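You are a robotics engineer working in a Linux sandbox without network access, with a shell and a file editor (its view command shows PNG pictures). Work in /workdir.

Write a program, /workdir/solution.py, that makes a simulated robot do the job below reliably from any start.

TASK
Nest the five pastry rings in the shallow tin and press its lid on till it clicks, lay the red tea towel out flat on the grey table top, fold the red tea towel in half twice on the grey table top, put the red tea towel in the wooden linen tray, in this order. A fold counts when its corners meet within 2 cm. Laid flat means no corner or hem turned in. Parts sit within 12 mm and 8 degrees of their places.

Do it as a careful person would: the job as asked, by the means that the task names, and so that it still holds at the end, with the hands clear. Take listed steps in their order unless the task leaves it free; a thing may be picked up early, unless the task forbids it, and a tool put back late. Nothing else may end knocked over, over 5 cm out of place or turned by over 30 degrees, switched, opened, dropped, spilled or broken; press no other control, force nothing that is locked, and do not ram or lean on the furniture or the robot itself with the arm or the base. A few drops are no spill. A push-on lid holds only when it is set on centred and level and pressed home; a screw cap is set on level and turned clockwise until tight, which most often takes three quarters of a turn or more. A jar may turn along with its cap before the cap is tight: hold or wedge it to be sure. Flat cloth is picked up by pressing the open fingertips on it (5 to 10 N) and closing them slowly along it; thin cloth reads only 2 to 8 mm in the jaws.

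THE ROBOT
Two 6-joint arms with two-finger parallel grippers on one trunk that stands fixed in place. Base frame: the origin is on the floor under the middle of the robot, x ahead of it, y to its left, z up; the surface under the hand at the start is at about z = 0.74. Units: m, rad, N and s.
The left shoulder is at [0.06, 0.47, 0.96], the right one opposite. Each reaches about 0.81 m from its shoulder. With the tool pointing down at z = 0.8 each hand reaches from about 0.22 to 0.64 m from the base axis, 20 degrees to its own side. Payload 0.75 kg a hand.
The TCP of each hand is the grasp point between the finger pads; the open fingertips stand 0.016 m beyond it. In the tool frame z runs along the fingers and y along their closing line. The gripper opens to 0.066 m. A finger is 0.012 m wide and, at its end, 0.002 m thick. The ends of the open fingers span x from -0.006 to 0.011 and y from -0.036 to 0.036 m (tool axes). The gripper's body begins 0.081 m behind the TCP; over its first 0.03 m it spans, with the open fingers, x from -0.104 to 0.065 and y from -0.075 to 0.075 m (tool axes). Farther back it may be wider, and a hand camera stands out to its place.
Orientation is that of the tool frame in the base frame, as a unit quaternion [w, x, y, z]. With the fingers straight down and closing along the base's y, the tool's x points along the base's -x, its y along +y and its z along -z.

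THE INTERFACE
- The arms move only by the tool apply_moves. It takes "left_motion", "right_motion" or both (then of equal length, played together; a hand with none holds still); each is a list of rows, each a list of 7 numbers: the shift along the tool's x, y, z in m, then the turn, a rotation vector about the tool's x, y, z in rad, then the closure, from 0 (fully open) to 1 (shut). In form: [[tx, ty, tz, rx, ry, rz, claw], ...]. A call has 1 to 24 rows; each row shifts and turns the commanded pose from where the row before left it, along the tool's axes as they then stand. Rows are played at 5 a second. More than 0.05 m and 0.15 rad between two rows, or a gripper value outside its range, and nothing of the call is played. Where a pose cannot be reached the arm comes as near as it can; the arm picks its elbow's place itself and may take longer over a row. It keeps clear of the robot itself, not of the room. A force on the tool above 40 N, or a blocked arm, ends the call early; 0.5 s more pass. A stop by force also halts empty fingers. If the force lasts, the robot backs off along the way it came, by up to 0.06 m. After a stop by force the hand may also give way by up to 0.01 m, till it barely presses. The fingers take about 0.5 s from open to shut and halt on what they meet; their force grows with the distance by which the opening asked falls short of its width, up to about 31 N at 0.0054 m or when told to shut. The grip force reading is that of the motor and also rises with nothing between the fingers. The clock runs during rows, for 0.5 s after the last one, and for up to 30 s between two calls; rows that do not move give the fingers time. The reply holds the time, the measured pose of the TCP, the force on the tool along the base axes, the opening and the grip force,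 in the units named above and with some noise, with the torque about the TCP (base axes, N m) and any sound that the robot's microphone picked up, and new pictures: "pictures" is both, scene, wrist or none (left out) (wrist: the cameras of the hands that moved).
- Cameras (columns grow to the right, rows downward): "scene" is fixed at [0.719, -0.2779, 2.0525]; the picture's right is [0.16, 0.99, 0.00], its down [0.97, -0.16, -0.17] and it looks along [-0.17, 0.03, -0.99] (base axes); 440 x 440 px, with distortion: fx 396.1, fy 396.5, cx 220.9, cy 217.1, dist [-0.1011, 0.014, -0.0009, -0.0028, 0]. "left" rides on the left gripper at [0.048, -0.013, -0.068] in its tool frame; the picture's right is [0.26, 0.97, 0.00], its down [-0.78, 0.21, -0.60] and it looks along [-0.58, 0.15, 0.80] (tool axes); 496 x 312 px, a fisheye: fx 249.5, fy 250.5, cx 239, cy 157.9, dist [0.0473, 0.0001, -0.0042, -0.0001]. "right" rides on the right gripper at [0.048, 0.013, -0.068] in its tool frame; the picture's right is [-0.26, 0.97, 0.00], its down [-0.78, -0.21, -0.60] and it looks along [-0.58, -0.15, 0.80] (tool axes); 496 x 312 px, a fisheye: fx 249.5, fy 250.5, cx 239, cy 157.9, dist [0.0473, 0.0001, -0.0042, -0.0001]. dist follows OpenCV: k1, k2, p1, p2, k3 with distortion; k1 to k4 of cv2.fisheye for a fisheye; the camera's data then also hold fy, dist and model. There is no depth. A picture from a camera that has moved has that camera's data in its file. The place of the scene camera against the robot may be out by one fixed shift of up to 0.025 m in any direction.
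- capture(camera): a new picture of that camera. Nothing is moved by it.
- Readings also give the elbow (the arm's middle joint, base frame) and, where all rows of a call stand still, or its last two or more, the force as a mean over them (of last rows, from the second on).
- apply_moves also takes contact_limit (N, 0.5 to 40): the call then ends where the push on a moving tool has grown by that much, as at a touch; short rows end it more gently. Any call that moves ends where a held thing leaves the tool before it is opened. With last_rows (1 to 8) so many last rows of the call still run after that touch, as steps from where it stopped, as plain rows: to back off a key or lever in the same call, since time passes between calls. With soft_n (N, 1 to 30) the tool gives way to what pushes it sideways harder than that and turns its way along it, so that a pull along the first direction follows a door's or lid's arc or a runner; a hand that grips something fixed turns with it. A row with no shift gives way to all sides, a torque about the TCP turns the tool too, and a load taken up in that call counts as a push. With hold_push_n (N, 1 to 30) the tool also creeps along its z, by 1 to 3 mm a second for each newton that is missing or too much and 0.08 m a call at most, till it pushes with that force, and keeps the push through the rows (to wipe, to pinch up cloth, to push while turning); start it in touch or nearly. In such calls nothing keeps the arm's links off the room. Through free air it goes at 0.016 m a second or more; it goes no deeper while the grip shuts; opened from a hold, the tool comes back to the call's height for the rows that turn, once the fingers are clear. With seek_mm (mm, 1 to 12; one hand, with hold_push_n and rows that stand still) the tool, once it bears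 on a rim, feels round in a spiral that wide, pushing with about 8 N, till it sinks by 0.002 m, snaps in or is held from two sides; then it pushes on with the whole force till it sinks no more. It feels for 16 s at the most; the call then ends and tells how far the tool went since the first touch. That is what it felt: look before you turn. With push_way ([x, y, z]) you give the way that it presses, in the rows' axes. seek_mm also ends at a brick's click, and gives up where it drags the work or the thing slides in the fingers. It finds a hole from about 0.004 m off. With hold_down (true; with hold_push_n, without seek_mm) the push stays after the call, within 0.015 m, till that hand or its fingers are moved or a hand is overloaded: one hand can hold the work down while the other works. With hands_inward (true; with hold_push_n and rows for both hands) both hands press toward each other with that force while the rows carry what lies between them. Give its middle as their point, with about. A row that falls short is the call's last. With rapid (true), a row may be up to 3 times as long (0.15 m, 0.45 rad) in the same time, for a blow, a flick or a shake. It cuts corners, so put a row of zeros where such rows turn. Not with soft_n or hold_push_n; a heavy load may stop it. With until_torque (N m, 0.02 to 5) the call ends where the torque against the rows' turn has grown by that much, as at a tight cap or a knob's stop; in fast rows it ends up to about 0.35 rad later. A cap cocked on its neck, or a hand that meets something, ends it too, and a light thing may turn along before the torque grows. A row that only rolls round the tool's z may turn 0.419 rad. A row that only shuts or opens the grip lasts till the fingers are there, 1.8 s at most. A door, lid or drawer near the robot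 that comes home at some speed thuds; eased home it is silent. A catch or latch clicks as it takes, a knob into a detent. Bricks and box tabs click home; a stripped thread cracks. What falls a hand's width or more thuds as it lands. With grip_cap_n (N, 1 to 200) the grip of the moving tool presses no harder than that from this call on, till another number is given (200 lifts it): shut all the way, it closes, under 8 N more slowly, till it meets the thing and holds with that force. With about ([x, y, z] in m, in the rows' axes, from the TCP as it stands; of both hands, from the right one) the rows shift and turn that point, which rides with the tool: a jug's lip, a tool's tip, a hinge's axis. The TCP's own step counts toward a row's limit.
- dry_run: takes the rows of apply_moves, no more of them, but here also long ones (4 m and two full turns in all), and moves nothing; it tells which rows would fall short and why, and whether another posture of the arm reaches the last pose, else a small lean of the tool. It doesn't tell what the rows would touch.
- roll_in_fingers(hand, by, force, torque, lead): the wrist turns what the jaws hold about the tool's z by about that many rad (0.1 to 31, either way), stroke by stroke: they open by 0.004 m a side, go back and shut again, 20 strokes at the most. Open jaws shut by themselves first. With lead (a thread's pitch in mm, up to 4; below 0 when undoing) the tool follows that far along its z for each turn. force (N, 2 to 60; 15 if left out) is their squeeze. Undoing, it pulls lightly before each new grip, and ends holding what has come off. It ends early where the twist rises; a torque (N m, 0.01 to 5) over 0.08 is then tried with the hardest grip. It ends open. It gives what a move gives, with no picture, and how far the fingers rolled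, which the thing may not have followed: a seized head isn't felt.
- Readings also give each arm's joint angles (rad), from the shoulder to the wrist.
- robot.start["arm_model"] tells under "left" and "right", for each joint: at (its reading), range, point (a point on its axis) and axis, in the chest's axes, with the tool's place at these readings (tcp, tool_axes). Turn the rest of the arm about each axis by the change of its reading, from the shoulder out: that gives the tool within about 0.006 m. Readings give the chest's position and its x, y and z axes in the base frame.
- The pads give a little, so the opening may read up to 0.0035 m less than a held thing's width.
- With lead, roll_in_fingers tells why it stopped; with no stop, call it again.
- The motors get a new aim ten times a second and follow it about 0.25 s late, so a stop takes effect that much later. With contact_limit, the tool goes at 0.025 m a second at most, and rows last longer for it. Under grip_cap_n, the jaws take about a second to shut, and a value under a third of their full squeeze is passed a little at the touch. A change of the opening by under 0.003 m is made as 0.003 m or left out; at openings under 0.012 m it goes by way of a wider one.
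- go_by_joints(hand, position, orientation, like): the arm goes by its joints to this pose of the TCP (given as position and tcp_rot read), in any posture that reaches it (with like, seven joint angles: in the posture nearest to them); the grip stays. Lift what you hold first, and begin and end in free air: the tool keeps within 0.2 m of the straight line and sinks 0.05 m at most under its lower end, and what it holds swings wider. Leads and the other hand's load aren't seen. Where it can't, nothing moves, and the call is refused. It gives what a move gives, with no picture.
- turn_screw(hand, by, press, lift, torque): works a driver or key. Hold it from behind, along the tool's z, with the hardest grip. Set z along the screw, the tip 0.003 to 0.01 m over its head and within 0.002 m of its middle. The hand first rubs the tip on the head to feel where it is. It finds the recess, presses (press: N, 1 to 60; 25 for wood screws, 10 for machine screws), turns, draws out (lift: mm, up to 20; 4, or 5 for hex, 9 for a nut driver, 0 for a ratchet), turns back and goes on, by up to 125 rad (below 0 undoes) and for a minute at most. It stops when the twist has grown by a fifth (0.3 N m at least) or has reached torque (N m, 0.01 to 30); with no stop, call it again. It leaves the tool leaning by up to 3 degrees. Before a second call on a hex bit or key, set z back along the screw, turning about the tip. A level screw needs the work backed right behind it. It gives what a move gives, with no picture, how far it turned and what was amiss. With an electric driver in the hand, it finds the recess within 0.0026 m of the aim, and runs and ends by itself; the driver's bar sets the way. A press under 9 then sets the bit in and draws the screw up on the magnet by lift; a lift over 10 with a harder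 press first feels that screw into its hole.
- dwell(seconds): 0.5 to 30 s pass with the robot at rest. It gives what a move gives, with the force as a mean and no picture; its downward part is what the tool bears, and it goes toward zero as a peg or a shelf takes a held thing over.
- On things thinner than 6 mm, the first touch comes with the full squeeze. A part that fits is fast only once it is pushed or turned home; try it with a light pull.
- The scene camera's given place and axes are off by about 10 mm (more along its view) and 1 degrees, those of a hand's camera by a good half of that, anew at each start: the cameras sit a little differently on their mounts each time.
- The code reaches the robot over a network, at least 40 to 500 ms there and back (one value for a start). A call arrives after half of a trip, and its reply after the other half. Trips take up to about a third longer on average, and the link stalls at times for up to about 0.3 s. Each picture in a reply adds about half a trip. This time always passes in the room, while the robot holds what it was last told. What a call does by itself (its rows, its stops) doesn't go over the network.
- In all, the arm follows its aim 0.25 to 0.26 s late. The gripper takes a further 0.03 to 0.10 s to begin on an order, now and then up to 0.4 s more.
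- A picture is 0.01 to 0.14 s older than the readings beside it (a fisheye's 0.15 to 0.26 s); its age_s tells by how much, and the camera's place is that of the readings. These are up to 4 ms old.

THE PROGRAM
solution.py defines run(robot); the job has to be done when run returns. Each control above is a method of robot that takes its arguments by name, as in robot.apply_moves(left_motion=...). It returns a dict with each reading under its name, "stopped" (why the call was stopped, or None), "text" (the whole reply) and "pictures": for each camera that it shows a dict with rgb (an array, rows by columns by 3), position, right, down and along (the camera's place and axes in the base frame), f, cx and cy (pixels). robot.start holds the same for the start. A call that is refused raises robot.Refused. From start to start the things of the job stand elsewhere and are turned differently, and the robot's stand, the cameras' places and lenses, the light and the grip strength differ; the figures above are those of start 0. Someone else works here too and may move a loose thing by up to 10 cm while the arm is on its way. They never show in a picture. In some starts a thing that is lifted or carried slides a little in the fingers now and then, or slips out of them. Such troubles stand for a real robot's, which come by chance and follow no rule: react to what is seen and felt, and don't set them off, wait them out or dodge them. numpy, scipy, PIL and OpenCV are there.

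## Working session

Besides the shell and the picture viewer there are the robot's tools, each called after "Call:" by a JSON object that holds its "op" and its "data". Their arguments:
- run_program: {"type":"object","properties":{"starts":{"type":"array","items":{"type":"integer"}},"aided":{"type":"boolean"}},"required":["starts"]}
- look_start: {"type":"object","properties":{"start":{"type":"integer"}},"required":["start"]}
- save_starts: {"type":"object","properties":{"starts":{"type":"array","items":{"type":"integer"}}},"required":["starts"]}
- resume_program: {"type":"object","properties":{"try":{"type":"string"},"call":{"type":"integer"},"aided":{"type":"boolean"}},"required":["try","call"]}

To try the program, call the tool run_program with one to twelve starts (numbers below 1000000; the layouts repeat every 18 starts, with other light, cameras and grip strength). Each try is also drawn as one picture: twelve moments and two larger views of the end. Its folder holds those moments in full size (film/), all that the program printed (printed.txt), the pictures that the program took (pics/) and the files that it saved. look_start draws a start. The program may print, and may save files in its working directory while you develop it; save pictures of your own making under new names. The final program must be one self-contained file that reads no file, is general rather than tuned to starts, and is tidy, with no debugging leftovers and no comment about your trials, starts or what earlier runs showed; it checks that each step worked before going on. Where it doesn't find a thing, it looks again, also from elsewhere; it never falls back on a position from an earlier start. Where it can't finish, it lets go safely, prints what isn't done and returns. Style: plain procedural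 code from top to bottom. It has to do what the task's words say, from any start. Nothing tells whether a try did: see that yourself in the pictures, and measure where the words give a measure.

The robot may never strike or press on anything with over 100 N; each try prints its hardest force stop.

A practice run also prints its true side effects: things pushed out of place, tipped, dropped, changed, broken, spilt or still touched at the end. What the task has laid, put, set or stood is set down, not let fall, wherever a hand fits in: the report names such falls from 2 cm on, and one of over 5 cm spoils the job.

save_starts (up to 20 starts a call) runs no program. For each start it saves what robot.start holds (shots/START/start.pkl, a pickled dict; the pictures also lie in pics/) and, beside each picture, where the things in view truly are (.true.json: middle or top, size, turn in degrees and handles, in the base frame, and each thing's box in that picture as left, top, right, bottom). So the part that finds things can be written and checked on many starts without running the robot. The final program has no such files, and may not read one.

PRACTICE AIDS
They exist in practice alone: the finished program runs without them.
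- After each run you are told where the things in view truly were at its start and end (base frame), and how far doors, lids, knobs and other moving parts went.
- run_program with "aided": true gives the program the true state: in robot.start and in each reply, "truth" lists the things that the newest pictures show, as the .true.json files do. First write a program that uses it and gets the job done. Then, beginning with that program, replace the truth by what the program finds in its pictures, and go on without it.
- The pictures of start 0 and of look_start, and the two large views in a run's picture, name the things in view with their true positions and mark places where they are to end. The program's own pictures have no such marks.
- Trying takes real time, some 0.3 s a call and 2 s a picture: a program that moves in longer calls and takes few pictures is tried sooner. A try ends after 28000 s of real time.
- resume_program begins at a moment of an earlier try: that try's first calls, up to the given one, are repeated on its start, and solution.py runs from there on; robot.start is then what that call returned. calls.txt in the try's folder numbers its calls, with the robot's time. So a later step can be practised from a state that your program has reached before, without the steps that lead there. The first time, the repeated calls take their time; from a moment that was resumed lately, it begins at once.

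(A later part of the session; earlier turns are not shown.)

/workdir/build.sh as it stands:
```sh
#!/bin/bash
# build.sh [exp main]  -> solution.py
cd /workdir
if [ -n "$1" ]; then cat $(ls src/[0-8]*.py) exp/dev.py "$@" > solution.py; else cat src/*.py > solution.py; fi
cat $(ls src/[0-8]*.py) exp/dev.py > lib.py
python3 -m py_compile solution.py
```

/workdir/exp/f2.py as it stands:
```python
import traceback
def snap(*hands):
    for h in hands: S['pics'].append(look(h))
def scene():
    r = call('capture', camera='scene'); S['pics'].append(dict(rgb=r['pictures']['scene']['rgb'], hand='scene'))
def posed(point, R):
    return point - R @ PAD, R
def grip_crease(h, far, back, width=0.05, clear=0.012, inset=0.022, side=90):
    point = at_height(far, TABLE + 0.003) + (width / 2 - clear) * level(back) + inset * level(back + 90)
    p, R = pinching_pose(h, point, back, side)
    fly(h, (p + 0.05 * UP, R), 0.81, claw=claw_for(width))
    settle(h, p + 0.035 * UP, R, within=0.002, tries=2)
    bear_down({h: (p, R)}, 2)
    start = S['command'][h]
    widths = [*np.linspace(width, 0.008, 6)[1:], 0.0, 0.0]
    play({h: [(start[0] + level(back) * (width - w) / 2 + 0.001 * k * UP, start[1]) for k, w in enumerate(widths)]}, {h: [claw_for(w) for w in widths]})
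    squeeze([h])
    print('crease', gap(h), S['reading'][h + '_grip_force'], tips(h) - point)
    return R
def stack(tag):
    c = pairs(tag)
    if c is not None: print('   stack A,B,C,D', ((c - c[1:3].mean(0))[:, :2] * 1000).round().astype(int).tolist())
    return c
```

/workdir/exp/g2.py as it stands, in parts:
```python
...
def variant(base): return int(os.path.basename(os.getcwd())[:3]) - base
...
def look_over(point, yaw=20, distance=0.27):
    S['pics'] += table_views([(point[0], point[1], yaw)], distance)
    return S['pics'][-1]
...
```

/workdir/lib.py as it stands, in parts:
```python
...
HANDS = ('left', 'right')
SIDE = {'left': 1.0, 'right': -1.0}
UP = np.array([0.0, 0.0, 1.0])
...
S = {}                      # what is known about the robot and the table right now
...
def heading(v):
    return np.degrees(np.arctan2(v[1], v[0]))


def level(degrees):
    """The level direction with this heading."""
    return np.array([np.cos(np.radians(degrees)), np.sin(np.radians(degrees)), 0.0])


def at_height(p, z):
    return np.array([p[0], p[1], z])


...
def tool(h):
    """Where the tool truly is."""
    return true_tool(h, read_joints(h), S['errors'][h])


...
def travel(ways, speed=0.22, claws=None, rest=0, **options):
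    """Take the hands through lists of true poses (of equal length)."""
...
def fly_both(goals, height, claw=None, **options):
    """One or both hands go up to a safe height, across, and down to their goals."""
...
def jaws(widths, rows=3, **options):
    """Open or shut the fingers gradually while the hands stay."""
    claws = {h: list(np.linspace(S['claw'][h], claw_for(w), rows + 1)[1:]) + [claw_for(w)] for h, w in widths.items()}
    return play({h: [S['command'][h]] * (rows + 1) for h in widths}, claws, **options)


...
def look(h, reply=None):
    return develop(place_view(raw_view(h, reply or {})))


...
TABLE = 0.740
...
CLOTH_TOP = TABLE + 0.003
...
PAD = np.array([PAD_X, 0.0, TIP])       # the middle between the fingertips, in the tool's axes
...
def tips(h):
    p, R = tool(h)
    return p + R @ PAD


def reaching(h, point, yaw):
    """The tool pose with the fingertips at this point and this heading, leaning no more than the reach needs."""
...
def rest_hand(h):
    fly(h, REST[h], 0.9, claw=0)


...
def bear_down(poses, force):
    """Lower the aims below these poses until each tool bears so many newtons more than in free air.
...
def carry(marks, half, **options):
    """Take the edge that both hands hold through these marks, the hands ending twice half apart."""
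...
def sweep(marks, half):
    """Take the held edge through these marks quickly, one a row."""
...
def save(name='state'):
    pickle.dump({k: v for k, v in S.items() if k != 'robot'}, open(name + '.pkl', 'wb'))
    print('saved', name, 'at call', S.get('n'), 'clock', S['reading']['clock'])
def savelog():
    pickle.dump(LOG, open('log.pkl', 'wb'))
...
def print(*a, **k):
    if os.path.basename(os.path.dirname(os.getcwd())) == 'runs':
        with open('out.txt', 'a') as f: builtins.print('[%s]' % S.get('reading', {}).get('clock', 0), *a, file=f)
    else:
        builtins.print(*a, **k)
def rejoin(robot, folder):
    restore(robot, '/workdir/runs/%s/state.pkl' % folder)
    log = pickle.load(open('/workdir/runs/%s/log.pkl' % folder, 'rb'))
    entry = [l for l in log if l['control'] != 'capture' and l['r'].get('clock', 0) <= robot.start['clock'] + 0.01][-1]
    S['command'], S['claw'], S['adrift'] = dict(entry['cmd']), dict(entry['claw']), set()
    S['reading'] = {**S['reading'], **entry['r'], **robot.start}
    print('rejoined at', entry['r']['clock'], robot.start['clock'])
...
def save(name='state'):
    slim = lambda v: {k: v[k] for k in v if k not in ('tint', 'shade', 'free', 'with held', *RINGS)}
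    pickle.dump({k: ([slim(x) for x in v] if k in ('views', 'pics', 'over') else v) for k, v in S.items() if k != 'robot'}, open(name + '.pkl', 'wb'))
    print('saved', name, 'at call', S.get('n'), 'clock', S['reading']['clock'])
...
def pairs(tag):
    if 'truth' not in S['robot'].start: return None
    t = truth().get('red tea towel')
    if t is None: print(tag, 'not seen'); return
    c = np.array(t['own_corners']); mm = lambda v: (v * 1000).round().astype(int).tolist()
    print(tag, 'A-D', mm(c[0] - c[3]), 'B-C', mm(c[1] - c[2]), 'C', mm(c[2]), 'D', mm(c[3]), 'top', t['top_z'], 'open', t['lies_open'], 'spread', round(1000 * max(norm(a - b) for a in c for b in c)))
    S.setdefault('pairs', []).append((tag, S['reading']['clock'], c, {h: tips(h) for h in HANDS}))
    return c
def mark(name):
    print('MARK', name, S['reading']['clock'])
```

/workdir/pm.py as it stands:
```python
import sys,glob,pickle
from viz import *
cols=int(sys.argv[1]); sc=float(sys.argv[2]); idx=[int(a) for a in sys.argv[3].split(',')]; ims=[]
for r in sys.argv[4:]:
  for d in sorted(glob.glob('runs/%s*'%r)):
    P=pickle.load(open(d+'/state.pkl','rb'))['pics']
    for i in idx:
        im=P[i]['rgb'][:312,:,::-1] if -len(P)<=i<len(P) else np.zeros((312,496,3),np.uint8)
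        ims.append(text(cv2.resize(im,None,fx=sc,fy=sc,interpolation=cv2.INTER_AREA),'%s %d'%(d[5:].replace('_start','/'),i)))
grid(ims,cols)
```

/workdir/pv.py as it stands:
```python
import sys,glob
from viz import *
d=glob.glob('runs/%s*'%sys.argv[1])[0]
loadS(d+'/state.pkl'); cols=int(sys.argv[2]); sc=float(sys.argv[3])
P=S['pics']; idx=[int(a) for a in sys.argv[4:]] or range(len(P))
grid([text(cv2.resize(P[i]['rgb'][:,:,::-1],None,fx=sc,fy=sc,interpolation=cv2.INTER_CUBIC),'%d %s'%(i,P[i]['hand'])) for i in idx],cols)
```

```bash
cd /workdir && cat runs/083_start47/out.txt; python3 pv.py 083_start47 3 0.9
```

```text
[128.5] rejoined at 128.4 128.5
[128.5] start A-D [-3, -1, -7] B-C [-3, 21, 1] C [287, -295, 741] D [327, 22, 778] top 0.804 open 0.43 spread 322
[137.3] hang A-D [4, -3, -7] B-C [32, 79, 31] C [286, -226, 781] D [211, -183, 1090] top 1.116 open 0.1 spread 321
[137.3] MARK hang 137.3
[141.1] half laid A-D [4, -3, -7] B-C [104, 68, -3] C [310, -229, 744] D [528, -185, 856] top 0.882 open 0.33 spread 249
[144.5] near A-D [3, -4, -7] B-C [104, 68, -3] C [310, -229, 744] D [386, -184, 851] top 0.878 open 0.26 spread 139
[147.5] over A-D [2, -3, -7] B-C [105, 68, -3] C [309, -229, 744] D [392, -157, 782] top 0.812 open 0.25 spread 125
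[147.5]    stack A,B,C,D [[33, 35], [52, 34], [-52, -34], [31, 38]]
[152.7] fold 2 A-D [4, -10, -7] B-C [104, 68, -3] C [309, -229, 744] D [361, -199, 749] top 0.784 open 0.26 spread 124
[152.7]    stack A,B,C,D [[4, -14], [52, 34], [-52, -34], [0, -4]]
[161.7] saved state at call 173 clock 161.7
```

View /workdir/v/a.png

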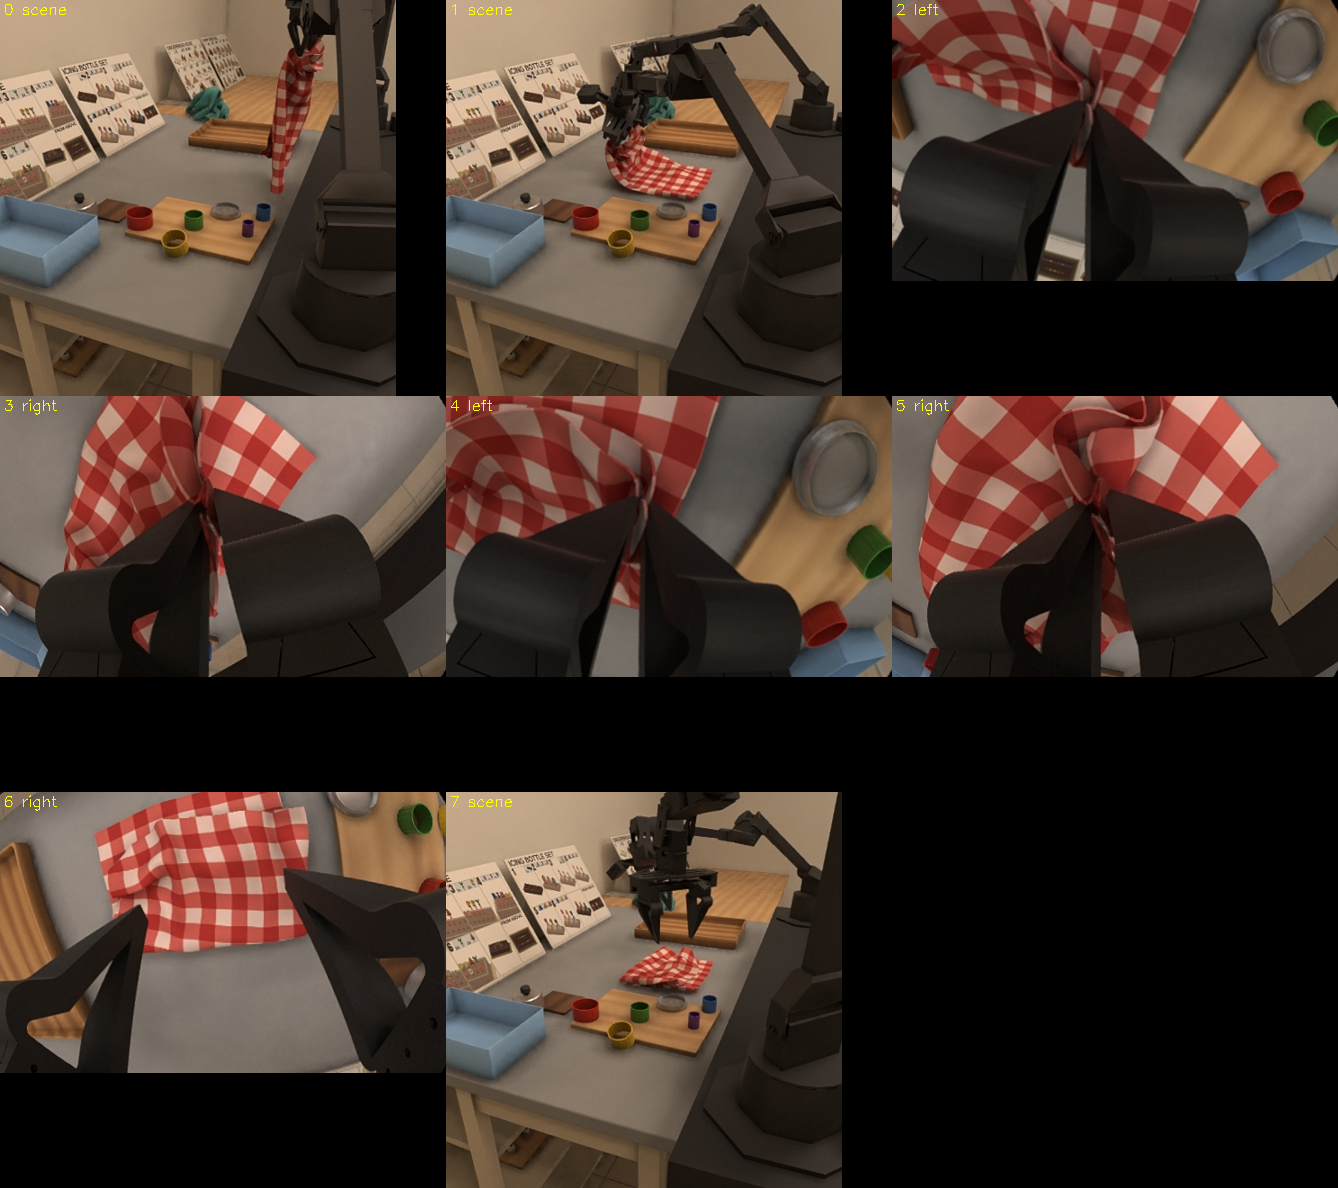

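```bash
cd /workdir
cat > exp/e61.py <<'EOF'
def lift_second(v):
    insets, half, x, y = S['f2']
    middle = (tips('left') + tips('right')) / 2
    S['facing']['right'] = 155
    if v in (0, 1):
        carry([(middle[0], middle[1] - 0.01, TABLE + 0.12, -85), (middle[0] - 0.02, middle[1] - 0.05, TABLE + 0.26, -60), (0.34, y + 0.02, TABLE + 0.39, -20),
           (0.29, y, TABLE + 0.39, 0), (0.21, y, TABLE + 0.37, 0), (0.21, y, TABLE + 0.345, 0)], half, rest=10)
        pairs('hang'); scene()
        if v == 0:
            carry([(a, y, TABLE + z, 0) for a, z in ((0.27, 0.30), (0.36, 0.265), (0.5, 0.25))], half, speed=0.15)
        else:
            sweep([(a, y, TABLE + z, 0) for a, z in ((0.23, 0.34), (0.27, 0.325), (0.33, 0.30), (0.39, 0.275), (0.45, 0.26), (0.49, 0.25), (0.5, 0.25))], half)
    else:
        carry([(middle[0], middle[1] - 0.01, TABLE + 0.12, -85), (middle[0] - 0.02, middle[1] - 0.03, TABLE + 0.22, -65), (0.3, y + 0.04, TABLE + 0.27, -30),
           (0.22, y, TABLE + 0.27, 0)], half, rest=2)
        pairs('trail'); scene()
        carry([(a, y, TABLE + z, 0) for a, z in ((0.3, 0.27), (0.4, 0.27), (0.52, 0.25))], half, speed=0.15)
    pairs('dragged'); scene()
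def lay_second():
    insets, half, x, y = S['f2']
    carry([(a, y, TABLE + z, 0) for a, z in ((0.55, 0.2), (0.585, 0.14))], half, speed=0.2)
    pairs('half laid'); scene()
    S['facing']['right'] = 135
    reply = carry([(0.52, y, TABLE + 0.135, 0), (0.45, y, TABLE + 0.1, 0)], half, speed=0.15, rest=2, pictures='wrist')
    views = {h: look(h, reply) for h in HANDS}; S['pics'] += views.values()
    c = pairs('near')
    corner = (c[1] + c[2]) / 2
    goals = {'right': at_height(corner, TABLE + 0.03) + [insets['right'][0], insets['right'][1] + 0.008, 0]}
    goals['left'] = at_height(goals['right'], TABLE + 0.04) + [insets['left'][0] - insets['right'][0], 2 * half, 0]
    goals = {h: reaching(h, goals[h], S['facing'][h]) for h in HANDS}
    travel({h: [(p + [0.008, 0, 0.025], R), (p, R)] for h, (p, R) in goals.items()}, speed=0.08, rest=1)
    stack('over')
    jaws({'left': 0.066, 'right': 0.05}, rows=3)
    travel({h: [reaching(h, tips(h) + 0.09 * UP, S['facing'][h])] for h in HANDS}, speed=0.12)
    stack('fold 2'); rest_hand('left'); look_over(corner + [0.06, 0.1, 0], 0, 0.3)
def run(robot):
    rejoin(robot, '082_start47'); S['pics'] = []; S['charts'] = []; S['limit'] = 300
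    try:
        lift_second(variant(84)); lay_second()
    except Exception:
        print(traceback.format_exc()[-600:])
    save(); savelog()
EOF
./build.sh exp/f2.py exp/g2.py exp/e61.py
```

```text
(no output)
```

Call:
{"op": "resume_program", "data": {"try": "082_start47", "call": 76, "aided": true}}

```text
start 47: the program ran to its end; ended at 165 s after 20 calls; force stops 0; side effects: none; picture: runs/084_start47/film.png
truly, at the start (base frame, m): shallow tin middle [0.332, 0.1, 0.759], turned 13.0 degrees; purple pastry ring middle [0.261, 0.174, 0.767], turned -63.0 degrees; blue pastry ring middle [0.249, 0.092, 0.767], turned -169.0 degrees; green pastry ring middle [0.375, 0.183, 0.767], turned -49.0 degrees; yellow pastry ring middle [0.377, 0.275, 0.762], turned -71.0 degrees; red pastry ring middle [0.484, 0.217, 0.767], turned 163.0 degrees; deep tin lid middle [0.629, 0.218, 0.771], turned -122.0 degrees; red tea towel middle [0.437, -0.121, 0.757], its own corners [[0.315, -0.047, 0.77], [0.35, -0.241, 0.741], [0.578, -0.209, 0.755], [0.561, -0.054, 0.741]], 25% lying open; grey table top top [0.598, -0.123, 0.74], turned -90.0 degrees; linen tray top [0.441, -0.479, 0.746], turned -88.0 degrees; pastry board middle [0.363, 0.165, 0.746], turned -92.0 degrees; wooden linen tray middle [0.441, -0.479, 0.757], turned -88.0 degrees; wooden coaster middle [0.583, 0.167, 0.744], turned -92.0 degrees
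truly, at the end (base frame, m): shallow tin middle [0.332, 0.1, 0.759], turned 13.0 degrees; purple pastry ring middle [0.261, 0.174, 0.767], turned -63.0 degrees; blue pastry ring middle [0.249, 0.092, 0.767], turned -169.0 degrees; green pastry ring middle [0.375, 0.183, 0.767], turned -49.0 degrees; yellow pastry ring middle [0.377, 0.275, 0.762], turned -71.0 degrees; red pastry ring middle [0.484, 0.217, 0.767], turned 163.0 degrees; deep tin lid middle [0.629, 0.218, 0.771], turned -122.0 degrees; red tea towel middle [0.494, -0.11, 0.751], its own corners [[0.455, -0.222, 0.755], [0.502, -0.198, 0.741], [0.412, -0.226, 0.744], [0.444, -0.208, 0.756]], 22% lying open; grey table top top [0.598, -0.123, 0.74], turned -90.0 degrees; linen tray top [0.441, -0.479, 0.746], turned -88.0 degrees; pastry board middle [0.363, 0.165, 0.746], turned -92.0 degrees; wooden coaster middle [0.583, 0.167, 0.744], turned -92.0 degrees; wooden linen tray middle [0.441, -0.479, 0.757], turned -88.0 degrees; blue washing tub middle [0.651, 0.38, 0.772], turned -91.0 degrees
```

Call:
{"op": "resume_program", "data": {"try": "082_start47", "call": 76, "aided": true}}

```text
start 47: the program ran to its end; ended at 164 s after 20 calls; force stops 0; side effects: none; picture: runs/085_start47/film.png
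truly, at the start (base frame, m): shallow tin middle [0.332, 0.1, 0.759], turned 13.0 degrees; purple pastry ring middle [0.261, 0.174, 0.767], turned -63.0 degrees; blue pastry ring middle [0.249, 0.092, 0.767], turned -169.0 degrees; green pastry ring middle [0.375, 0.183, 0.767], turned -49.0 degrees; yellow pastry ring middle [0.377, 0.275, 0.762], turned -71.0 degrees; red pastry ring middle [0.484, 0.217, 0.767], turned 163.0 degrees; deep tin lid middle [0.629, 0.218, 0.771], turned -122.0 degrees; red tea towel middle [0.437, -0.121, 0.757], its own corners [[0.315, -0.047, 0.77], [0.35, -0.241, 0.741], [0.578, -0.209, 0.755], [0.561, -0.054, 0.741]], 25% lying open; grey table top top [0.598, -0.123, 0.74], turned -90.0 degrees; linen tray top [0.441, -0.479, 0.746], turned -88.0 degrees; pastry board middle [0.363, 0.165, 0.746], turned -92.0 degrees; wooden linen tray middle [0.441, -0.479, 0.757], turned -88.0 degrees; wooden coaster middle [0.583, 0.167, 0.744], turned -92.0 degrees
truly, at the end (base frame, m): shallow tin middle [0.332, 0.1, 0.759], turned 13.0 degrees; purple pastry ring middle [0.261, 0.174, 0.767], turned -63.0 degrees; blue pastry ring middle [0.249, 0.092, 0.767], turned -169.0 degrees; green pastry ring middle [0.375, 0.183, 0.767], turned -49.0 degrees; yellow pastry ring middle [0.377, 0.275, 0.762], turned -71.0 degrees; red pastry ring middle [0.484, 0.217, 0.767], turned 163.0 degrees; deep tin lid middle [0.629, 0.218, 0.771], turned -122.0 degrees; red tea towel middle [0.498, -0.11, 0.754], its own corners [[0.466, -0.198, 0.777], [0.501, -0.191, 0.741], [0.415, -0.225, 0.742], [0.46, -0.201, 0.766]], 22% lying open; grey table top top [0.598, -0.123, 0.74], turned -90.0 degrees; linen tray top [0.441, -0.479, 0.746],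 turned -88.0 degrees; pastry board middle [0.363, 0.165, 0.746], turned -92.0 degrees; wooden coaster middle [0.583, 0.167, 0.744], turned -92.0 degrees; wooden linen tray middle [0.441, -0.479, 0.757], turned -88.0 degrees; blue washing tub middle [0.651, 0.38, 0.772], turned -91.0 degrees
```

Call:
{"op": "resume_program", "data": {"try": "082_start47", "call": 76, "aided": true}}

```text
start 47: the program ran to its end; ended at 162 s after 19 calls; force stops 0; side effects: none; picture: runs/086_start47/film.png
truly, at the start (base frame, m): shallow tin middle [0.332, 0.1, 0.759], turned 13.0 degrees; purple pastry ring middle [0.261, 0.174, 0.767], turned -63.0 degrees; blue pastry ring middle [0.249, 0.092, 0.767], turned -169.0 degrees; green pastry ring middle [0.375, 0.183, 0.767], turned -49.0 degrees; yellow pastry ring middle [0.377, 0.275, 0.762], turned -71.0 degrees; red pastry ring middle [0.484, 0.217, 0.767], turned 163.0 degrees; deep tin lid middle [0.629, 0.218, 0.771], turned -122.0 degrees; red tea towel middle [0.437, -0.121, 0.757], its own corners [[0.315, -0.047, 0.77], [0.35, -0.241, 0.741], [0.578, -0.209, 0.755], [0.561, -0.054, 0.741]], 25% lying open; grey table top top [0.598, -0.123, 0.74], turned -90.0 degrees; linen tray top [0.441, -0.479, 0.746], turned -88.0 degrees; pastry board middle [0.363, 0.165, 0.746], turned -92.0 degrees; wooden linen tray middle [0.441, -0.479, 0.757], turned -88.0 degrees; wooden coaster middle [0.583, 0.167, 0.744], turned -92.0 degrees
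truly, at the end (base frame, m): shallow tin middle [0.332, 0.1, 0.759], turned 13.0 degrees; purple pastry ring middle [0.261, 0.174, 0.767], turned -63.0 degrees; blue pastry ring middle [0.249, 0.092, 0.767], turned -169.0 degrees; green pastry ring middle [0.375, 0.183, 0.767], turned -49.0 degrees; yellow pastry ring middle [0.377, 0.275, 0.762], turned -71.0 degrees; red pastry ring middle [0.484, 0.217, 0.767], turned 163.0 degrees; deep tin lid middle [0.629, 0.218, 0.771], turned -122.0 degrees; red tea towel middle [0.509, -0.13, 0.75], its own corners [[0.464, -0.253, 0.751], [0.512, -0.272, 0.755], [0.451, -0.242, 0.741], [0.446, -0.234, 0.746]], 23% lying open; grey table top top [0.598, -0.123, 0.74], turned -90.0 degrees; linen tray top [0.441, -0.479, 0.746], turned -88.0 degrees; pastry board middle [0.363, 0.165, 0.746], turned -92.0 degrees; wooden coaster middle [0.583, 0.167, 0.744], turned -92.0 degrees; wooden linen tray middle [0.441, -0.479, 0.757], turned -88.0 degrees; blue washing tub middle [0.651, 0.38, 0.772], turned -91.0 degrees
```

```bash
cd /workdir && for r in 084 085 086; do echo $r; cat runs/${r}_start47/out.txt; done; python3 pm.py 5 0.62 0,1,2,4,5 084_start47 085_start47 086_start47
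```

```text
084
[128.5] rejoined at 128.4 128.5
[137.3] hang A-D [4, -3, -7] B-C [28, 72, 30] C [273, -225, 783] D [192, -184, 1091] top 1.116 open 0.1 spread 321
[141.1] dragged A-D [4, -2, -7] B-C [83, 31, -2] C [418, -228, 743] D [487, -186, 1002] top 1.028 open 0.16 spread 271
[143.5] half laid A-D [4, -2, -7] B-C [88, 31, -3] C [414, -229, 744] D [572, -183, 894] top 0.919 open 0.27 spread 223
[146.9] near A-D [3, -3, -7] B-C [89, 30, -3] C [413, -228, 744] D [436, -183, 852] top 0.877 open 0.22 spread 130
[150.1] over A-D [3, -4, -7] B-C [90, 29, -3] C [412, -226, 744] D [476, -166, 781] top 0.814 open 0.22 spread 95
[150.1]    stack A,B,C,D [[22, 42], [45, 15], [-45, -14], [19, 46]]
[154.9] fold 2 A-D [11, -14, -1] B-C [90, 28, -3] C [412, -226, 744] D [444, -208, 756] top 0.794 open 0.22 spread 94
[154.9]    stack A,B,C,D [[-2, -10], [45, 14], [-45, -14], [-13, 4]]
[164.6] saved state at call 174 clock 164.6
085
[128.5] rejoined at 128.4 128.5
[137.3] hang A-D [4, -2, -7] B-C [30, 77, 30] C [273, -229, 783] D [192, -185, 1091] top 1.116 open 0.11 spread 321
[139.7] dragged A-D [4, -2, -7] B-C [81, 41, -2] C [421, -231, 743] D [487, -186, 998] top 1.024 open 0.16 spread 267
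[142.1] half laid A-D [4, -2, -7] B-C [82, 40, -2] C [419, -230, 743] D [573, -183, 894] top 0.919 open 0.27 spread 221
[145.6] near A-D [3, -4, -7] B-C [84, 39, -2] C [417, -229, 743] D [436, -182, 852] top 0.877 open 0.23 spread 129
[148.8] over A-D [2, -4, -8] B-C [87, 35, -1] C [414, -225, 742] D [480, -162, 783] top 0.82 open 0.22 spread 100
[148.8]    stack A,B,C,D [[24, 42], [43, 18], [-44, -17], [22, 46]]
[154.1] fold 2 A-D [6, 3, 11] B-C [86, 34, -1] C [415, -225, 742] D [460, -201, 766] top 0.821 open 0.22 spread 92
[154.1]    stack A,B,C,D [[8, 10], [43, 17], [-43, -17], [2, 7]]
[163.7] saved state at call 174 clock 163.7
086
[128.5] rejoined at 128.4 128.5
[134.0] trail A-D [3, -3, -7] B-C [-19, -12, 0] C [335, -233, 741] D [213, -192, 1015] top 1.042 open 0.19 spread 303
[137.8] dragged A-D [4, -3, -7] B-C [58, -30, 0] C [454, -238, 741] D [506, -185, 1002] top 1.028 open 0.16 spread 274
[140.2] half laid A-D [3, -2, -7] B-C [62, -27, 17] C [451, -242, 741] D [573, -185, 891] top 0.916 open 0.27 spread 202
[143.6] near A-D [3, -3, -7] B-C [62, -27, 17] C [451, -242, 741] D [436, -183, 851] top 0.876 open 0.24 spread 148
[146.9] over A-D [2, -3, -8] B-C [61, -28, 14] C [451, -243, 741] D [502, -206, 784] top 0.807 open 0.22 spread 76
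[146.9]    stack A,B,C,D [[22, 48], [30, -14], [-31, 14], [20, 51]]
[152.0] fold 2 A-D [18, -19, 5] B-C [61, -30, 14] C [451, -242, 741] D [446, -234, 746] top 0.799 open 0.23 spread 77
[152.0]    stack A,B,C,D [[-18, 4], [30, -15], [-31, 15], [-36, 23]]
[161.6] saved state at call 173 clock 161.6
```

View /workdir/v/a.png

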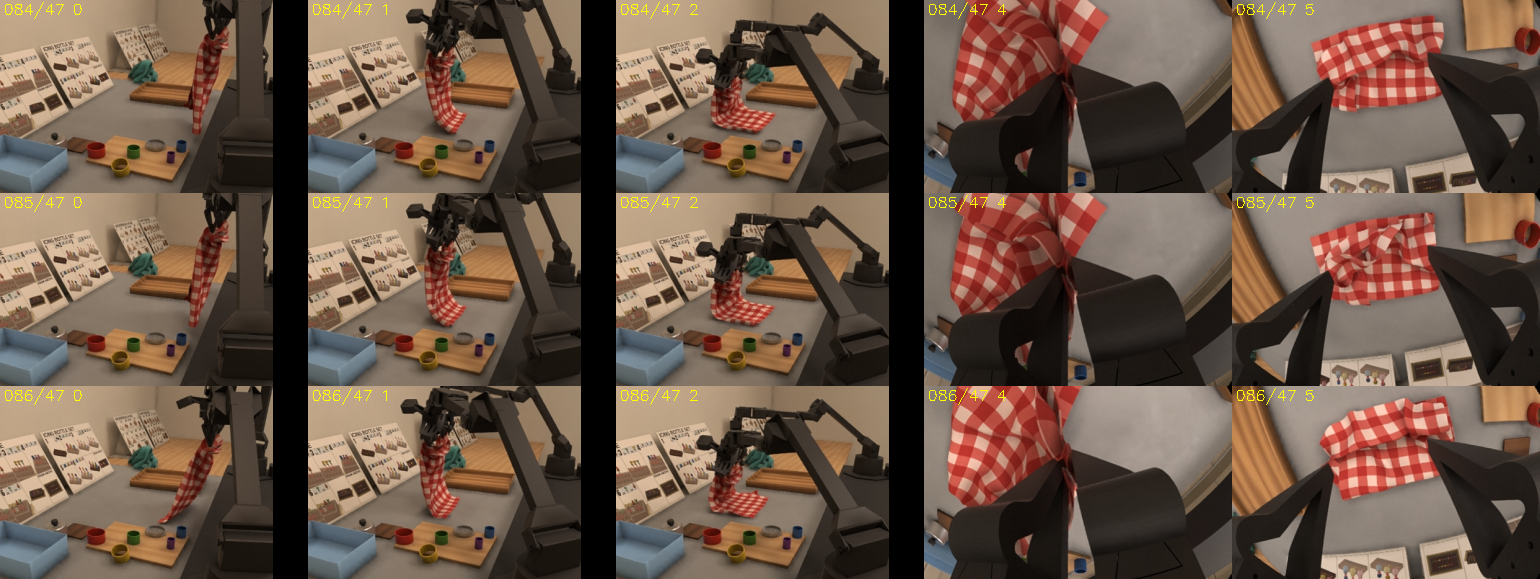

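```bash
cd /workdir
cat exp/e57.py; cat runs/077_start47/out.txt; grep -n "" runs/077_start47/calls.txt | sed -n '48,100p' | awk '{printf "%s %s %s | ", $1,$2,$4}'; echo; cat exp/e58.py | head -60; for r in 078 079 080 081; do tail -3 runs/${r}_start47/out.txt; done
```

```text
def arch(h, start, end, height, R0, R1, speed=0.15):
    way = [(0.22, 0.55), (0.42, 0.92), (0.55, 1.0), (0.68, 0.85), (0.88, 0.35), (1.0, 0.0)]
    yaw0, yaw1 = R0, R1
    travel({h: [reaching(h, start + t * (end - start) + z * height * UP, yaw0 + t * (yaw1 - yaw0)) for t, z in way]}, speed=speed, rest=1)
def look_over(point, yaw=20, distance=0.27):
    S['pics'] += table_views([(point[0], point[1], yaw)], distance)
    return S['pics'][-1]
def crease_over(D, C, variant):
    h = 'right'
    far, inward, score = see_corners({h: (C + [0.235, 0, 0.01], 135, 0)})[h]
    left = heading(D - C); ahead = left - 90
    print('far', far, inward, score, 'left', left)
    if variant == 0:
        width, way, point, side = 0.05, ahead + 180, far + 0.013 * level(ahead + 180) + 0.022 * level(left), -90
        mirror = 0.035, 0.03
    elif variant == 1:
        width, way, point, side = 0.064, left, far + 0.042 * level(left) + 0.018 * level(ahead + 180), -90
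        mirror = 0.018, 0.065
    else:
        width, way, point, side = 0.064, left + 45, far + 0.04 * level(left + 45), -90
        mirror = 0.045, 0.045
    pinch({h: pinching_pose(h, at_height(point, CLOTH_TOP), way, side)}, {h: level(way)}, width)
    pairs('R pinched'); snap(h)
    start = at_height(tips(h), TABLE + 0.02)
    end = at_height(far + (D - C) - mirror[0] * level(ahead) - mirror[1] * level(left), TABLE + 0.03)
    arch(h, start, end, 0.11, way + side, way + side)
    pairs('R over'); snap(h)
    release([h])
    c = pairs('R laid'); look_over((D + C) / 2 + [0.12, 0.03, 0]); scene()
    return c
def flap(i, D, left, depth, inset, width=0.044):
    h = 'right'
    c = pairs('flap %d' % i)
    tip = at_height(c[i], max(CLOTH_TOP, c[i][2]))
    found, way, score = see_corners({h: (tip, left + 25, 25)})[h]
    print('flap', i, 'true', tip, 'seen', found, way, score)
    pinch({h: pinching_pose(h, at_height(tip, CLOTH_TOP) + depth * level(way), way, -90)}, {h: level(way)}, width)
    pairs('flap pinched'); snap(h)
    start = at_height(tips(h), TABLE + 0.02)
    end = at_height(D + inset * level(left - 135), TABLE + 0.03)
    arch(h, start, end, 0.1, way - 90, left - 45)
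    pairs('flap over'); snap(h)
    release([h])
    c = pairs('flap laid'); print('   from D', ((c - c[3]) * 1000).round().astype(int).tolist())
    look_over(D + [0.1, -0.08, 0]); scene()
def run(robot):
    rejoin(robot, '075_start47'); S['pics'] = []; S['charts'] = []; S['limit'] = 300
    try:
        c = pairs('start')
        D, C = at_height(c[3], CLOTH_TOP), at_height(c[2], CLOTH_TOP)
        rest_hand('left')
        c = crease_over(D, C, 2); mark('R')
        D = at_height(c[3], CLOTH_TOP); left = 90
        flap(1, D, left, 0.029, 0.04)
        flap(2, D, left, 0.036, 0.05)
    except Exception:
        print(traceback.format_exc()[-600:])
    save(); savelog()
[89.7] rejoined at 89.6 89.7
[89.7] start A-D [1, -1, 2] B-C [-2, 22, 1] C [281, -299, 741] D [297, 52, 741] top 0.766 open 0.48 spread 351
[104.8] steps {'right': np.float64(1.3)} off [array([ 1.3, -2.5, -0.9])]
[106.7]  scrape right 0.046 pin moved -3.6 up -0.3 -0.0 12.9
[108.9]  scrape right 0.027 pin moved -2.2 up -0.2 -0.0 16.7
[111.3] a move fell short: stopped in row 4 (right hand): the held thing left the tool; the commanded pose is now the measured one
[111.3]  scrape right 0.0077 pin moved 0.1 up 0.6 0.2 2.2
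[114.2] scraped [('right', 0.003, 24.6)]
[114.2] scraped A-D [-10, 3, 1] B-C [1, 3, 32] C [285, -241, 770] D [291, 46, 741] top 0.802 open 0.46 spread 293
[114.2]      from D: A,B,C [[-10, 3, 1], [-5, -284, 61], [-6, -287, 29]] tips [   8. -288.   26.]
[117.9] over A-D [-9, 3, 2] B-C [0, 17, 27] C [288, -23, 764] D [293, 52, 741] top 0.798 open 0.31 spread 81
[117.9]      from D: A,B,C [[-9, 3, 2], [-5, -58, 50], [-5, -75, 23]] tips [  9. -78.  19.]
[125.4] open A-D [-9, 3, 2] B-C [-2, 18, 29] C [287, -25, 764] D [293, 52, 741] top 0.794 open 0.31 spread 83
[125.4]      from D: A,B,C [[-9, 3, 2], [-8, -59, 52], [-6, -77, 23]] tips [  9. -77.  19.]
[126.8] a move fell short: ['row 2 (row 2: joint 2 at its end (1 is at the shoulder); short by 0.01 m and 0.0 rad)']
[126.8] wiped A-D [-9, 3, 2] B-C [-2, 15, 26] C [288, -15, 762] D [293, 52, 741] top 0.795 open 0.31 spread 73
[126.8]      from D: A,B,C [[-9, 3, 2], [-7, -52, 47], [-5, -67, 21]] tips [  9. -71.  15.]
[130.8] saved state at call 151 clock 130.8
48:48 89.7 capture | 49:49 90.0 capture | 50:50 93.9 apply_moves | 51:51 96.6 apply_moves | 52:52 98.0 apply_moves | 53:53 99.4 apply_moves | 54:54 100.5 apply_moves | 55:55 101.5 apply_moves | 56:56 102.3 apply_moves | 57:57 103.2 apply_moves | 58:58 104.0 apply_moves | 59:59 104.8 apply_moves | 60:60 106.7 apply_moves | 61:61 106.9 capture | 62:62 108.9 apply_moves | 63:63 109.0 capture | 64:64 111.3 apply_moves | 65:65 111.5 capture | 66:66 112.5 apply_moves | 67:67 114.2 apply_moves | 68:68 114.3 capture | 69:69 114.4 capture | 70:70 117.9 apply_moves | 71:71 118.0 capture | 72:72 118.2 capture | 73:73 118.3 capture | 74:74 125.4 apply_moves | 75:75 125.5 capture | 76:76 125.7 capture | 77:77 126.8 apply_moves | 78:78 126.9 capture | 79:79 127.8 go_by_joints | 80:80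 130.8 apply_moves | 81:81 131.0 capture | 
def run(robot):
    rejoin(robot, '077_start47'); S['pics'] = []; S['charts'] = []; S['limit'] = 300; h = 'right'; n = variant(78)
    try:
        c = rel('scraped')
        D = at_height(c[3], CLOTH_TOP); way = 87.4; left, ahead = level(way), level(way - 90); R = hand_axes(way + 90)
        R = R if R[:, 0] @ tool(h)[1][:, 0] > 0 else hand_axes(way - 90)
        short, z, width, wipe = [(0.066, 0.022, 0.016, 0.014), (0.055, 0.045, 0.066, 0), (0.066, 0.022, 0.008, 0.009), (0.05, 0.028, 0.066, 0.016)][n]
        start = at_height(tips(h), TABLE); end = at_height(D, TABLE) - short * left + 0.015 * ahead
        arc = [(0.1, 0.06), (0.3, 0.105), (0.5, 0.12), (0.7, 0.105), (0.9, 0.06), (1.0, z)]
        travel({h: [posed(start + t * (end - start) + u * UP, R) for t, u in arc]}, speed=0.15, rest=1)
        rel('over')
        work_jaws([h], [width] * 3); rel('open'); snap(h)
        if wipe:
            travel({h: [posed(end + 0.02 * left + (wipe + 0.002) * UP, R), posed(end + 0.04 * left + wipe * UP, R)]}, speed=0.08); rel('half'); snap(h)
            if width > 0.03: work_jaws([h], [0.01])
            travel({h: [posed(end + 0.085 * left + wipe * UP, R)]}, speed=0.08, claws={h: 1 if width > 0.03 else S['claw'][h]})
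        travel({h: [(tool(h)[0] + 0.08 * UP, R)]}, speed=0.1)
        rel('wiped'); snap(h); look_over(D + [0.08, -0.08, 0], distance=0.25)
    except Exception:
        print(traceback.format_exc()[-600:])
    save(); savelog()
[126.0] wiped A-D [-29, 2, 5] B-C [10, 12, 26] C [288, 61, 749] D [306, 77, 741] top 0.792 open 0.29 spread 36
[126.0]      from D: A,B,C [[-29, 2, 5], [-8, -4, 34], [-18, -16, 8]] tips [  1. -19.  87.]
[129.1] saved state at call 157 clock 129.1
[122.2] wiped A-D [-10, 4, 2] B-C [4, 31, 20] C [264, -14, 743] D [295, 61, 741] top 0.788 open 0.31 spread 82
[122.2]      from D: A,B,C [[-10, 4, 2], [-27, -44, 22], [-31, -75, 2]] tips [  5. -74. 116.]
[125.1] saved state at call 155 clock 125.1
[127.0] wiped A-D [-13, 21, 10] B-C [14, -1, 35] C [294, 62, 817] D [310, 76, 747] top 0.852 open 0.28 spread 106
[127.0]      from D: A,B,C [[-13, 21, 10], [-2, -15, 105], [-16, -14, 70]] tips [ -3. -17.  77.]
[130.0] saved state at call 157 clock 130.0
[131.8] wiped A-D [-6, -8, 0] B-C [-4, 1, 4] C [297, 75, 842] D [301, 80, 741] top 0.846 open 0.25 spread 105
[131.8]      from D: A,B,C [[-6, -8, 0], [-8, -4, 105], [-4, -5, 101]] tips [ 3. -7. 89.]
[135.6] saved state at call 159 clock 135.6
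```

```bash
cd /workdir && cat pm.py; python3 pm.py 4 0.7 0,1,-2,-1 078_start47 081_start47; cat runs/078_start47/out.txt runs/081_start47/out.txt | grep -v rejoined
```

```text
import sys,glob,pickle
from viz import *
cols=int(sys.argv[1]); sc=float(sys.argv[2]); idx=[int(a) for a in sys.argv[3].split(',')]; ims=[]
for r in sys.argv[4:]:
  for d in sorted(glob.glob('runs/%s*'%r)):
    P=pickle.load(open(d+'/state.pkl','rb'))['pics']
    for i in idx:
        im=P[i]['rgb'][:312,:,::-1] if -len(P)<=i<len(P) else np.zeros((312,496,3),np.uint8)
        ims.append(text(cv2.resize(im,None,fx=sc,fy=sc,interpolation=cv2.INTER_AREA),'%s %d'%(d[5:].replace('_start','/'),i)))
grid(ims,cols)
[114.2] scraped A-D [-10, 3, 1] B-C [1, 3, 32] C [285, -241, 770] D [291, 46, 741] top 0.802 open 0.46 spread 293
[114.2]      from D: A,B,C [[-10, 3, 1], [-5, -284, 61], [-6, -287, 29]] tips [   8. -288.   26.]
[117.8] over A-D [-9, 3, 2] B-C [0, 4, 33] C [287, -22, 761] D [293, 53, 741] top 0.796 open 0.31 spread 90
[117.8]      from D: A,B,C [[-9, 3, 2], [-6, -71, 53], [-6, -75, 20]] tips [  8. -76.  17.]
[119.4] open A-D [-10, 3, 2] B-C [0, 0, 34] C [286, -23, 760] D [294, 53, 741] top 0.794 open 0.31 spread 94
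[119.4]      from D: A,B,C [[-10, 3, 2], [-8, -76, 53], [-8, -76, 19]] tips [  7. -75.  16.]
[121.6] half A-D [-10, 5, 1] B-C [-2, 10, 30] C [291, 17, 747] D [301, 67, 741] top 0.794 open 0.3 spread 57
[121.6]      from D: A,B,C [[-10, 5, 1], [-12, -40, 36], [-10, -50, 6]] tips [  1. -51.   9.]
[126.0] wiped A-D [-29, 2, 5] B-C [10, 12, 26] C [288, 61, 749] D [306, 77, 741] top 0.792 open 0.29 spread 36
[126.0]      from D: A,B,C [[-29, 2, 5], [-8, -4, 34], [-18, -16, 8]] tips [  1. -19.  87.]
[129.1] saved state at call 157 clock 129.1
[114.2] scraped A-D [-10, 3, 1] B-C [1, 3, 32] C [285, -241, 770] D [291, 46, 741] top 0.802 open 0.46 spread 293
[114.2]      from D: A,B,C [[-10, 3, 1], [-5, -284, 61], [-6, -287, 29]] tips [   8. -288.   26.]
[117.8] over A-D [-10, 4, 2] B-C [0, 4, 33] C [288, -6, 766] D [295, 61, 741] top 0.799 open 0.3 spread 87
[117.8]      from D: A,B,C [[-10, 4, 2], [-7, -63, 58], [-7, -67, 25]] tips [  7. -68.  22.]
[119.6] open A-D [-10, 4, 2] B-C [-11, 4, 21] C [276, -16, 755] D [295, 61, 741] top 0.79 open 0.31 spread 86
[119.6]      from D: A,B,C [[-10, 4, 2], [-30, -73, 35], [-19, -77, 14]] tips [  7. -68.  22.]
[121.8] half A-D [-10, 4, 2] B-C [2, 18, 16] C [290, 6, 763] D [295, 61, 741] top 0.789 open 0.3 spread 62
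[121.8]      from D: A,B,C [[-10, 4, 2], [-3, -37, 38], [-5, -55, 22]] tips [  9. -28.  10.]
[129.5] a move fell short: ['row 6 (row 6: joint 2 at its end (1 is at the shoulder); short by 0.004 m and 0.0 rad)']
[131.8] wiped A-D [-6, -8, 0] B-C [-4, 1, 4] C [297, 75, 842] D [301, 80, 741] top 0.846 open 0.25 spread 105
[131.8]      from D: A,B,C [[-6, -8, 0], [-8, -4, 105], [-4, -5, 101]] tips [ 3. -7. 89.]
[135.6] saved state at call 159 clock 135.6
```

View /workdir/v/a.png

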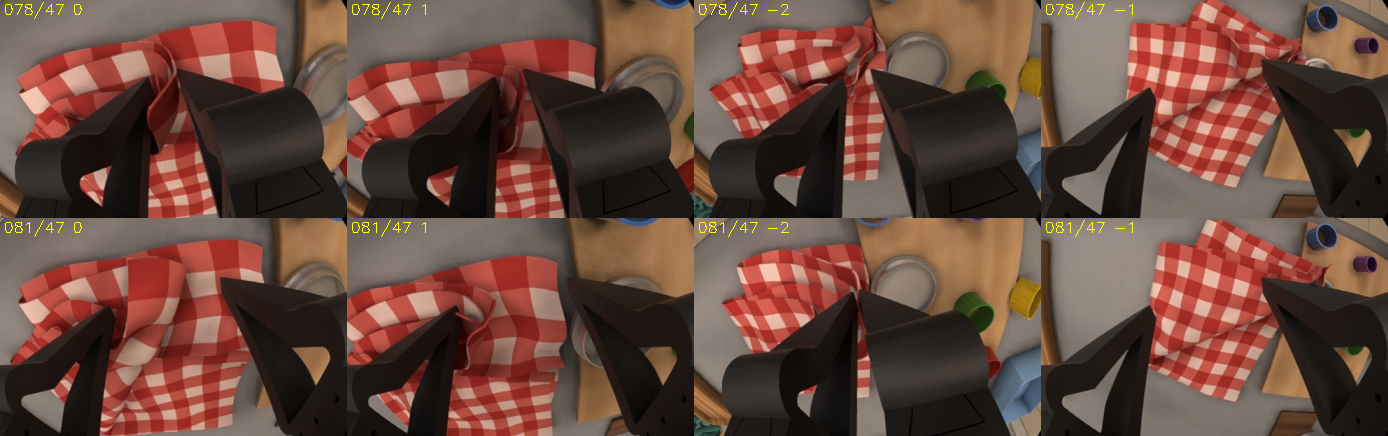

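```bash
cd /workdir && cat > exp/e62.py <<'EOF'
def turn_towel(middle, goal, ahead, dodge):
    ways = {}
    for h in HANDS:
        ways[h] = [reaching(h, middle + t * (goal - middle) + [0, -dodge * np.sin(np.pi * t), 0] + SIDE[h] * (0.105 + 0.002 * min(1, 5 * t)) * level(ahead + 60 + t * (90 - ahead)), -45 + 90 * t + 15 * SIDE[h])
                   for t in np.linspace(0, 1, 11)]
    fly_both({h: (way[0][0] + 0.04 * UP, way[0][1]) for h, way in ways.items()}, 0.81, claw=1)
    aims = bear_down({h: way[0] for h, way in ways.items()}, 5)
    for part in (slice(1, 6), slice(6, 11)):
        travel({h: [(p + aims[h] - way[0][0], R) for p, R in way[part]] for h, way in ways.items()}, speed=0.07)
        pairs('turning'); print([S['reading'][h + '_contact_force'][2] for h in HANDS], [((tips(h) - ways[h][part][-1][0] - ways[h][part][-1][1] @ PAD) * 1000).round() for h in HANDS]); scene()
    travel({h: [(tool(h)[0] + 0.04 * UP, tool(h)[1])] for h in ways})
def run(robot):
    rejoin(robot, '075_start47'); S['pics'] = []; S['charts'] = []; S['limit'] = 300
    try:
        c = pairs('start')
        ahead = heading(c[3] - c[2]) - 90
        middle = at_height((c[2] + c[3]) / 2 + 0.12 * level(ahead), CLOTH_TOP)
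        turn_towel(middle, np.array([0.405, S['lane'] + 0.045, CLOTH_TOP]), ahead, 0.03)
        c = pairs('turned'); mark('turned')
        rest_hand('left'); look_over([0.42, S['lane'] + 0.04], 0, 0.33); scene()
    except Exception:
        print(traceback.format_exc()[-600:])
    save(); savelog()
EOF
./build.sh exp/f2.py exp/g2.py exp/e62.py
```

```text
(no output)
```

Call:
{"op": "resume_program", "data": {"try": "075_start47", "call": 48, "aided": true}}

```text
start 47: the program ran to its end; ended at 116 s after 17 calls; force stops 0; side effects: none; picture: runs/087_start47/film.png
truly, at the start (base frame, m): shallow tin middle [0.332, 0.1, 0.759], turned 13.0 degrees; purple pastry ring middle [0.261, 0.174, 0.767], turned -63.0 degrees; blue pastry ring middle [0.249, 0.092, 0.767], turned -169.0 degrees; green pastry ring middle [0.375, 0.183, 0.767], turned -49.0 degrees; yellow pastry ring middle [0.377, 0.275, 0.762], turned -71.0 degrees; red pastry ring middle [0.484, 0.217, 0.767], turned 163.0 degrees; deep tin lid middle [0.629, 0.218, 0.771], turned -122.0 degrees; red tea towel middle [0.437, -0.121, 0.757], its own corners [[0.315, -0.047, 0.77], [0.35, -0.241, 0.741], [0.578, -0.209, 0.755], [0.561, -0.054, 0.741]], 25% lying open; grey table top top [0.598, -0.123, 0.74], turned -90.0 degrees; linen tray top [0.441, -0.479, 0.746], turned -88.0 degrees; pastry board middle [0.363, 0.165, 0.746], turned -92.0 degrees; wooden linen tray middle [0.441, -0.479, 0.757], turned -88.0 degrees; wooden coaster middle [0.583, 0.167, 0.744], turned -92.0 degrees
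truly, at the end (base frame, m): shallow tin middle [0.332, 0.1, 0.759], turned 13.0 degrees; purple pastry ring middle [0.261, 0.174, 0.767], turned -63.0 degrees; blue pastry ring middle [0.249, 0.092, 0.767], turned -169.0 degrees; green pastry ring middle [0.375, 0.183, 0.767], turned -49.0 degrees; yellow pastry ring middle [0.377, 0.275, 0.762], turned -71.0 degrees; red pastry ring middle [0.484, 0.217, 0.767], turned 163.0 degrees; deep tin lid middle [0.629, 0.218, 0.771], turned -122.0 degrees; red tea towel middle [0.399, -0.108, 0.744], its own corners [[0.217, -0.2, 0.742], [0.549, -0.23, 0.742], [0.567, -0.227, 0.741], [0.219, -0.199, 0.741]], 48% lying open; grey table top top [0.598, -0.123, 0.74], turned -90.0 degrees; linen tray top [0.441, -0.479, 0.746], turned -88.0 degrees; pastry board middle [0.363, 0.165, 0.746], turned -92.0 degrees; wooden coaster middle [0.583, 0.167, 0.744], turned -92.0 degrees; blue washing tub middle [0.651, 0.38, 0.772], turned -91.0 degrees
```

```bash
cd /workdir && cat runs/087_start47/out.txt; python3 pv.py 087_start47 4 0.8; tail -8 runs/087_start47/calls.txt
```

```text
[89.7] rejoined at 89.6 89.7
[89.7] start A-D [1, -1, 2] B-C [-2, 22, 1] C [281, -299, 741] D [297, 52, 741] top 0.766 open 0.48 spread 351
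[102.8] turning A-D [-2, 0, 1] B-C [-13, 9, 1] C [428, -348, 741] D [207, -80, 741] top 0.766 open 0.49 spread 349
[102.8] [6.5, 9.9] [array([ 8.,  5., -3.]), array([-3.,  0., -2.])]
[106.5] turning A-D [-1, -2, 1] B-C [-18, -2, 1] C [568, -229, 741] D [219, -196, 741] top 0.767 open 0.48 spread 351
[106.5] [6.3, 7.0] [array([10.,  4., -3.]), array([-1., -4., -1.])]
[108.5] turned A-D [-2, -1, 1] B-C [-18, -3, 1] C [567, -227, 741] D [219, -199, 741] top 0.766 open 0.48 spread 351
[108.5] MARK turned 108.5
[116.2] saved state at call 141 clock 116.2
58 106.5 s apply_moves
59 106.7 s capture
60 106.8 s capture
61 108.5 s apply_moves
62 108.7 s capture
63 113.4 s apply_moves
64 116.2 s apply_moves
65 116.4 s capture
```

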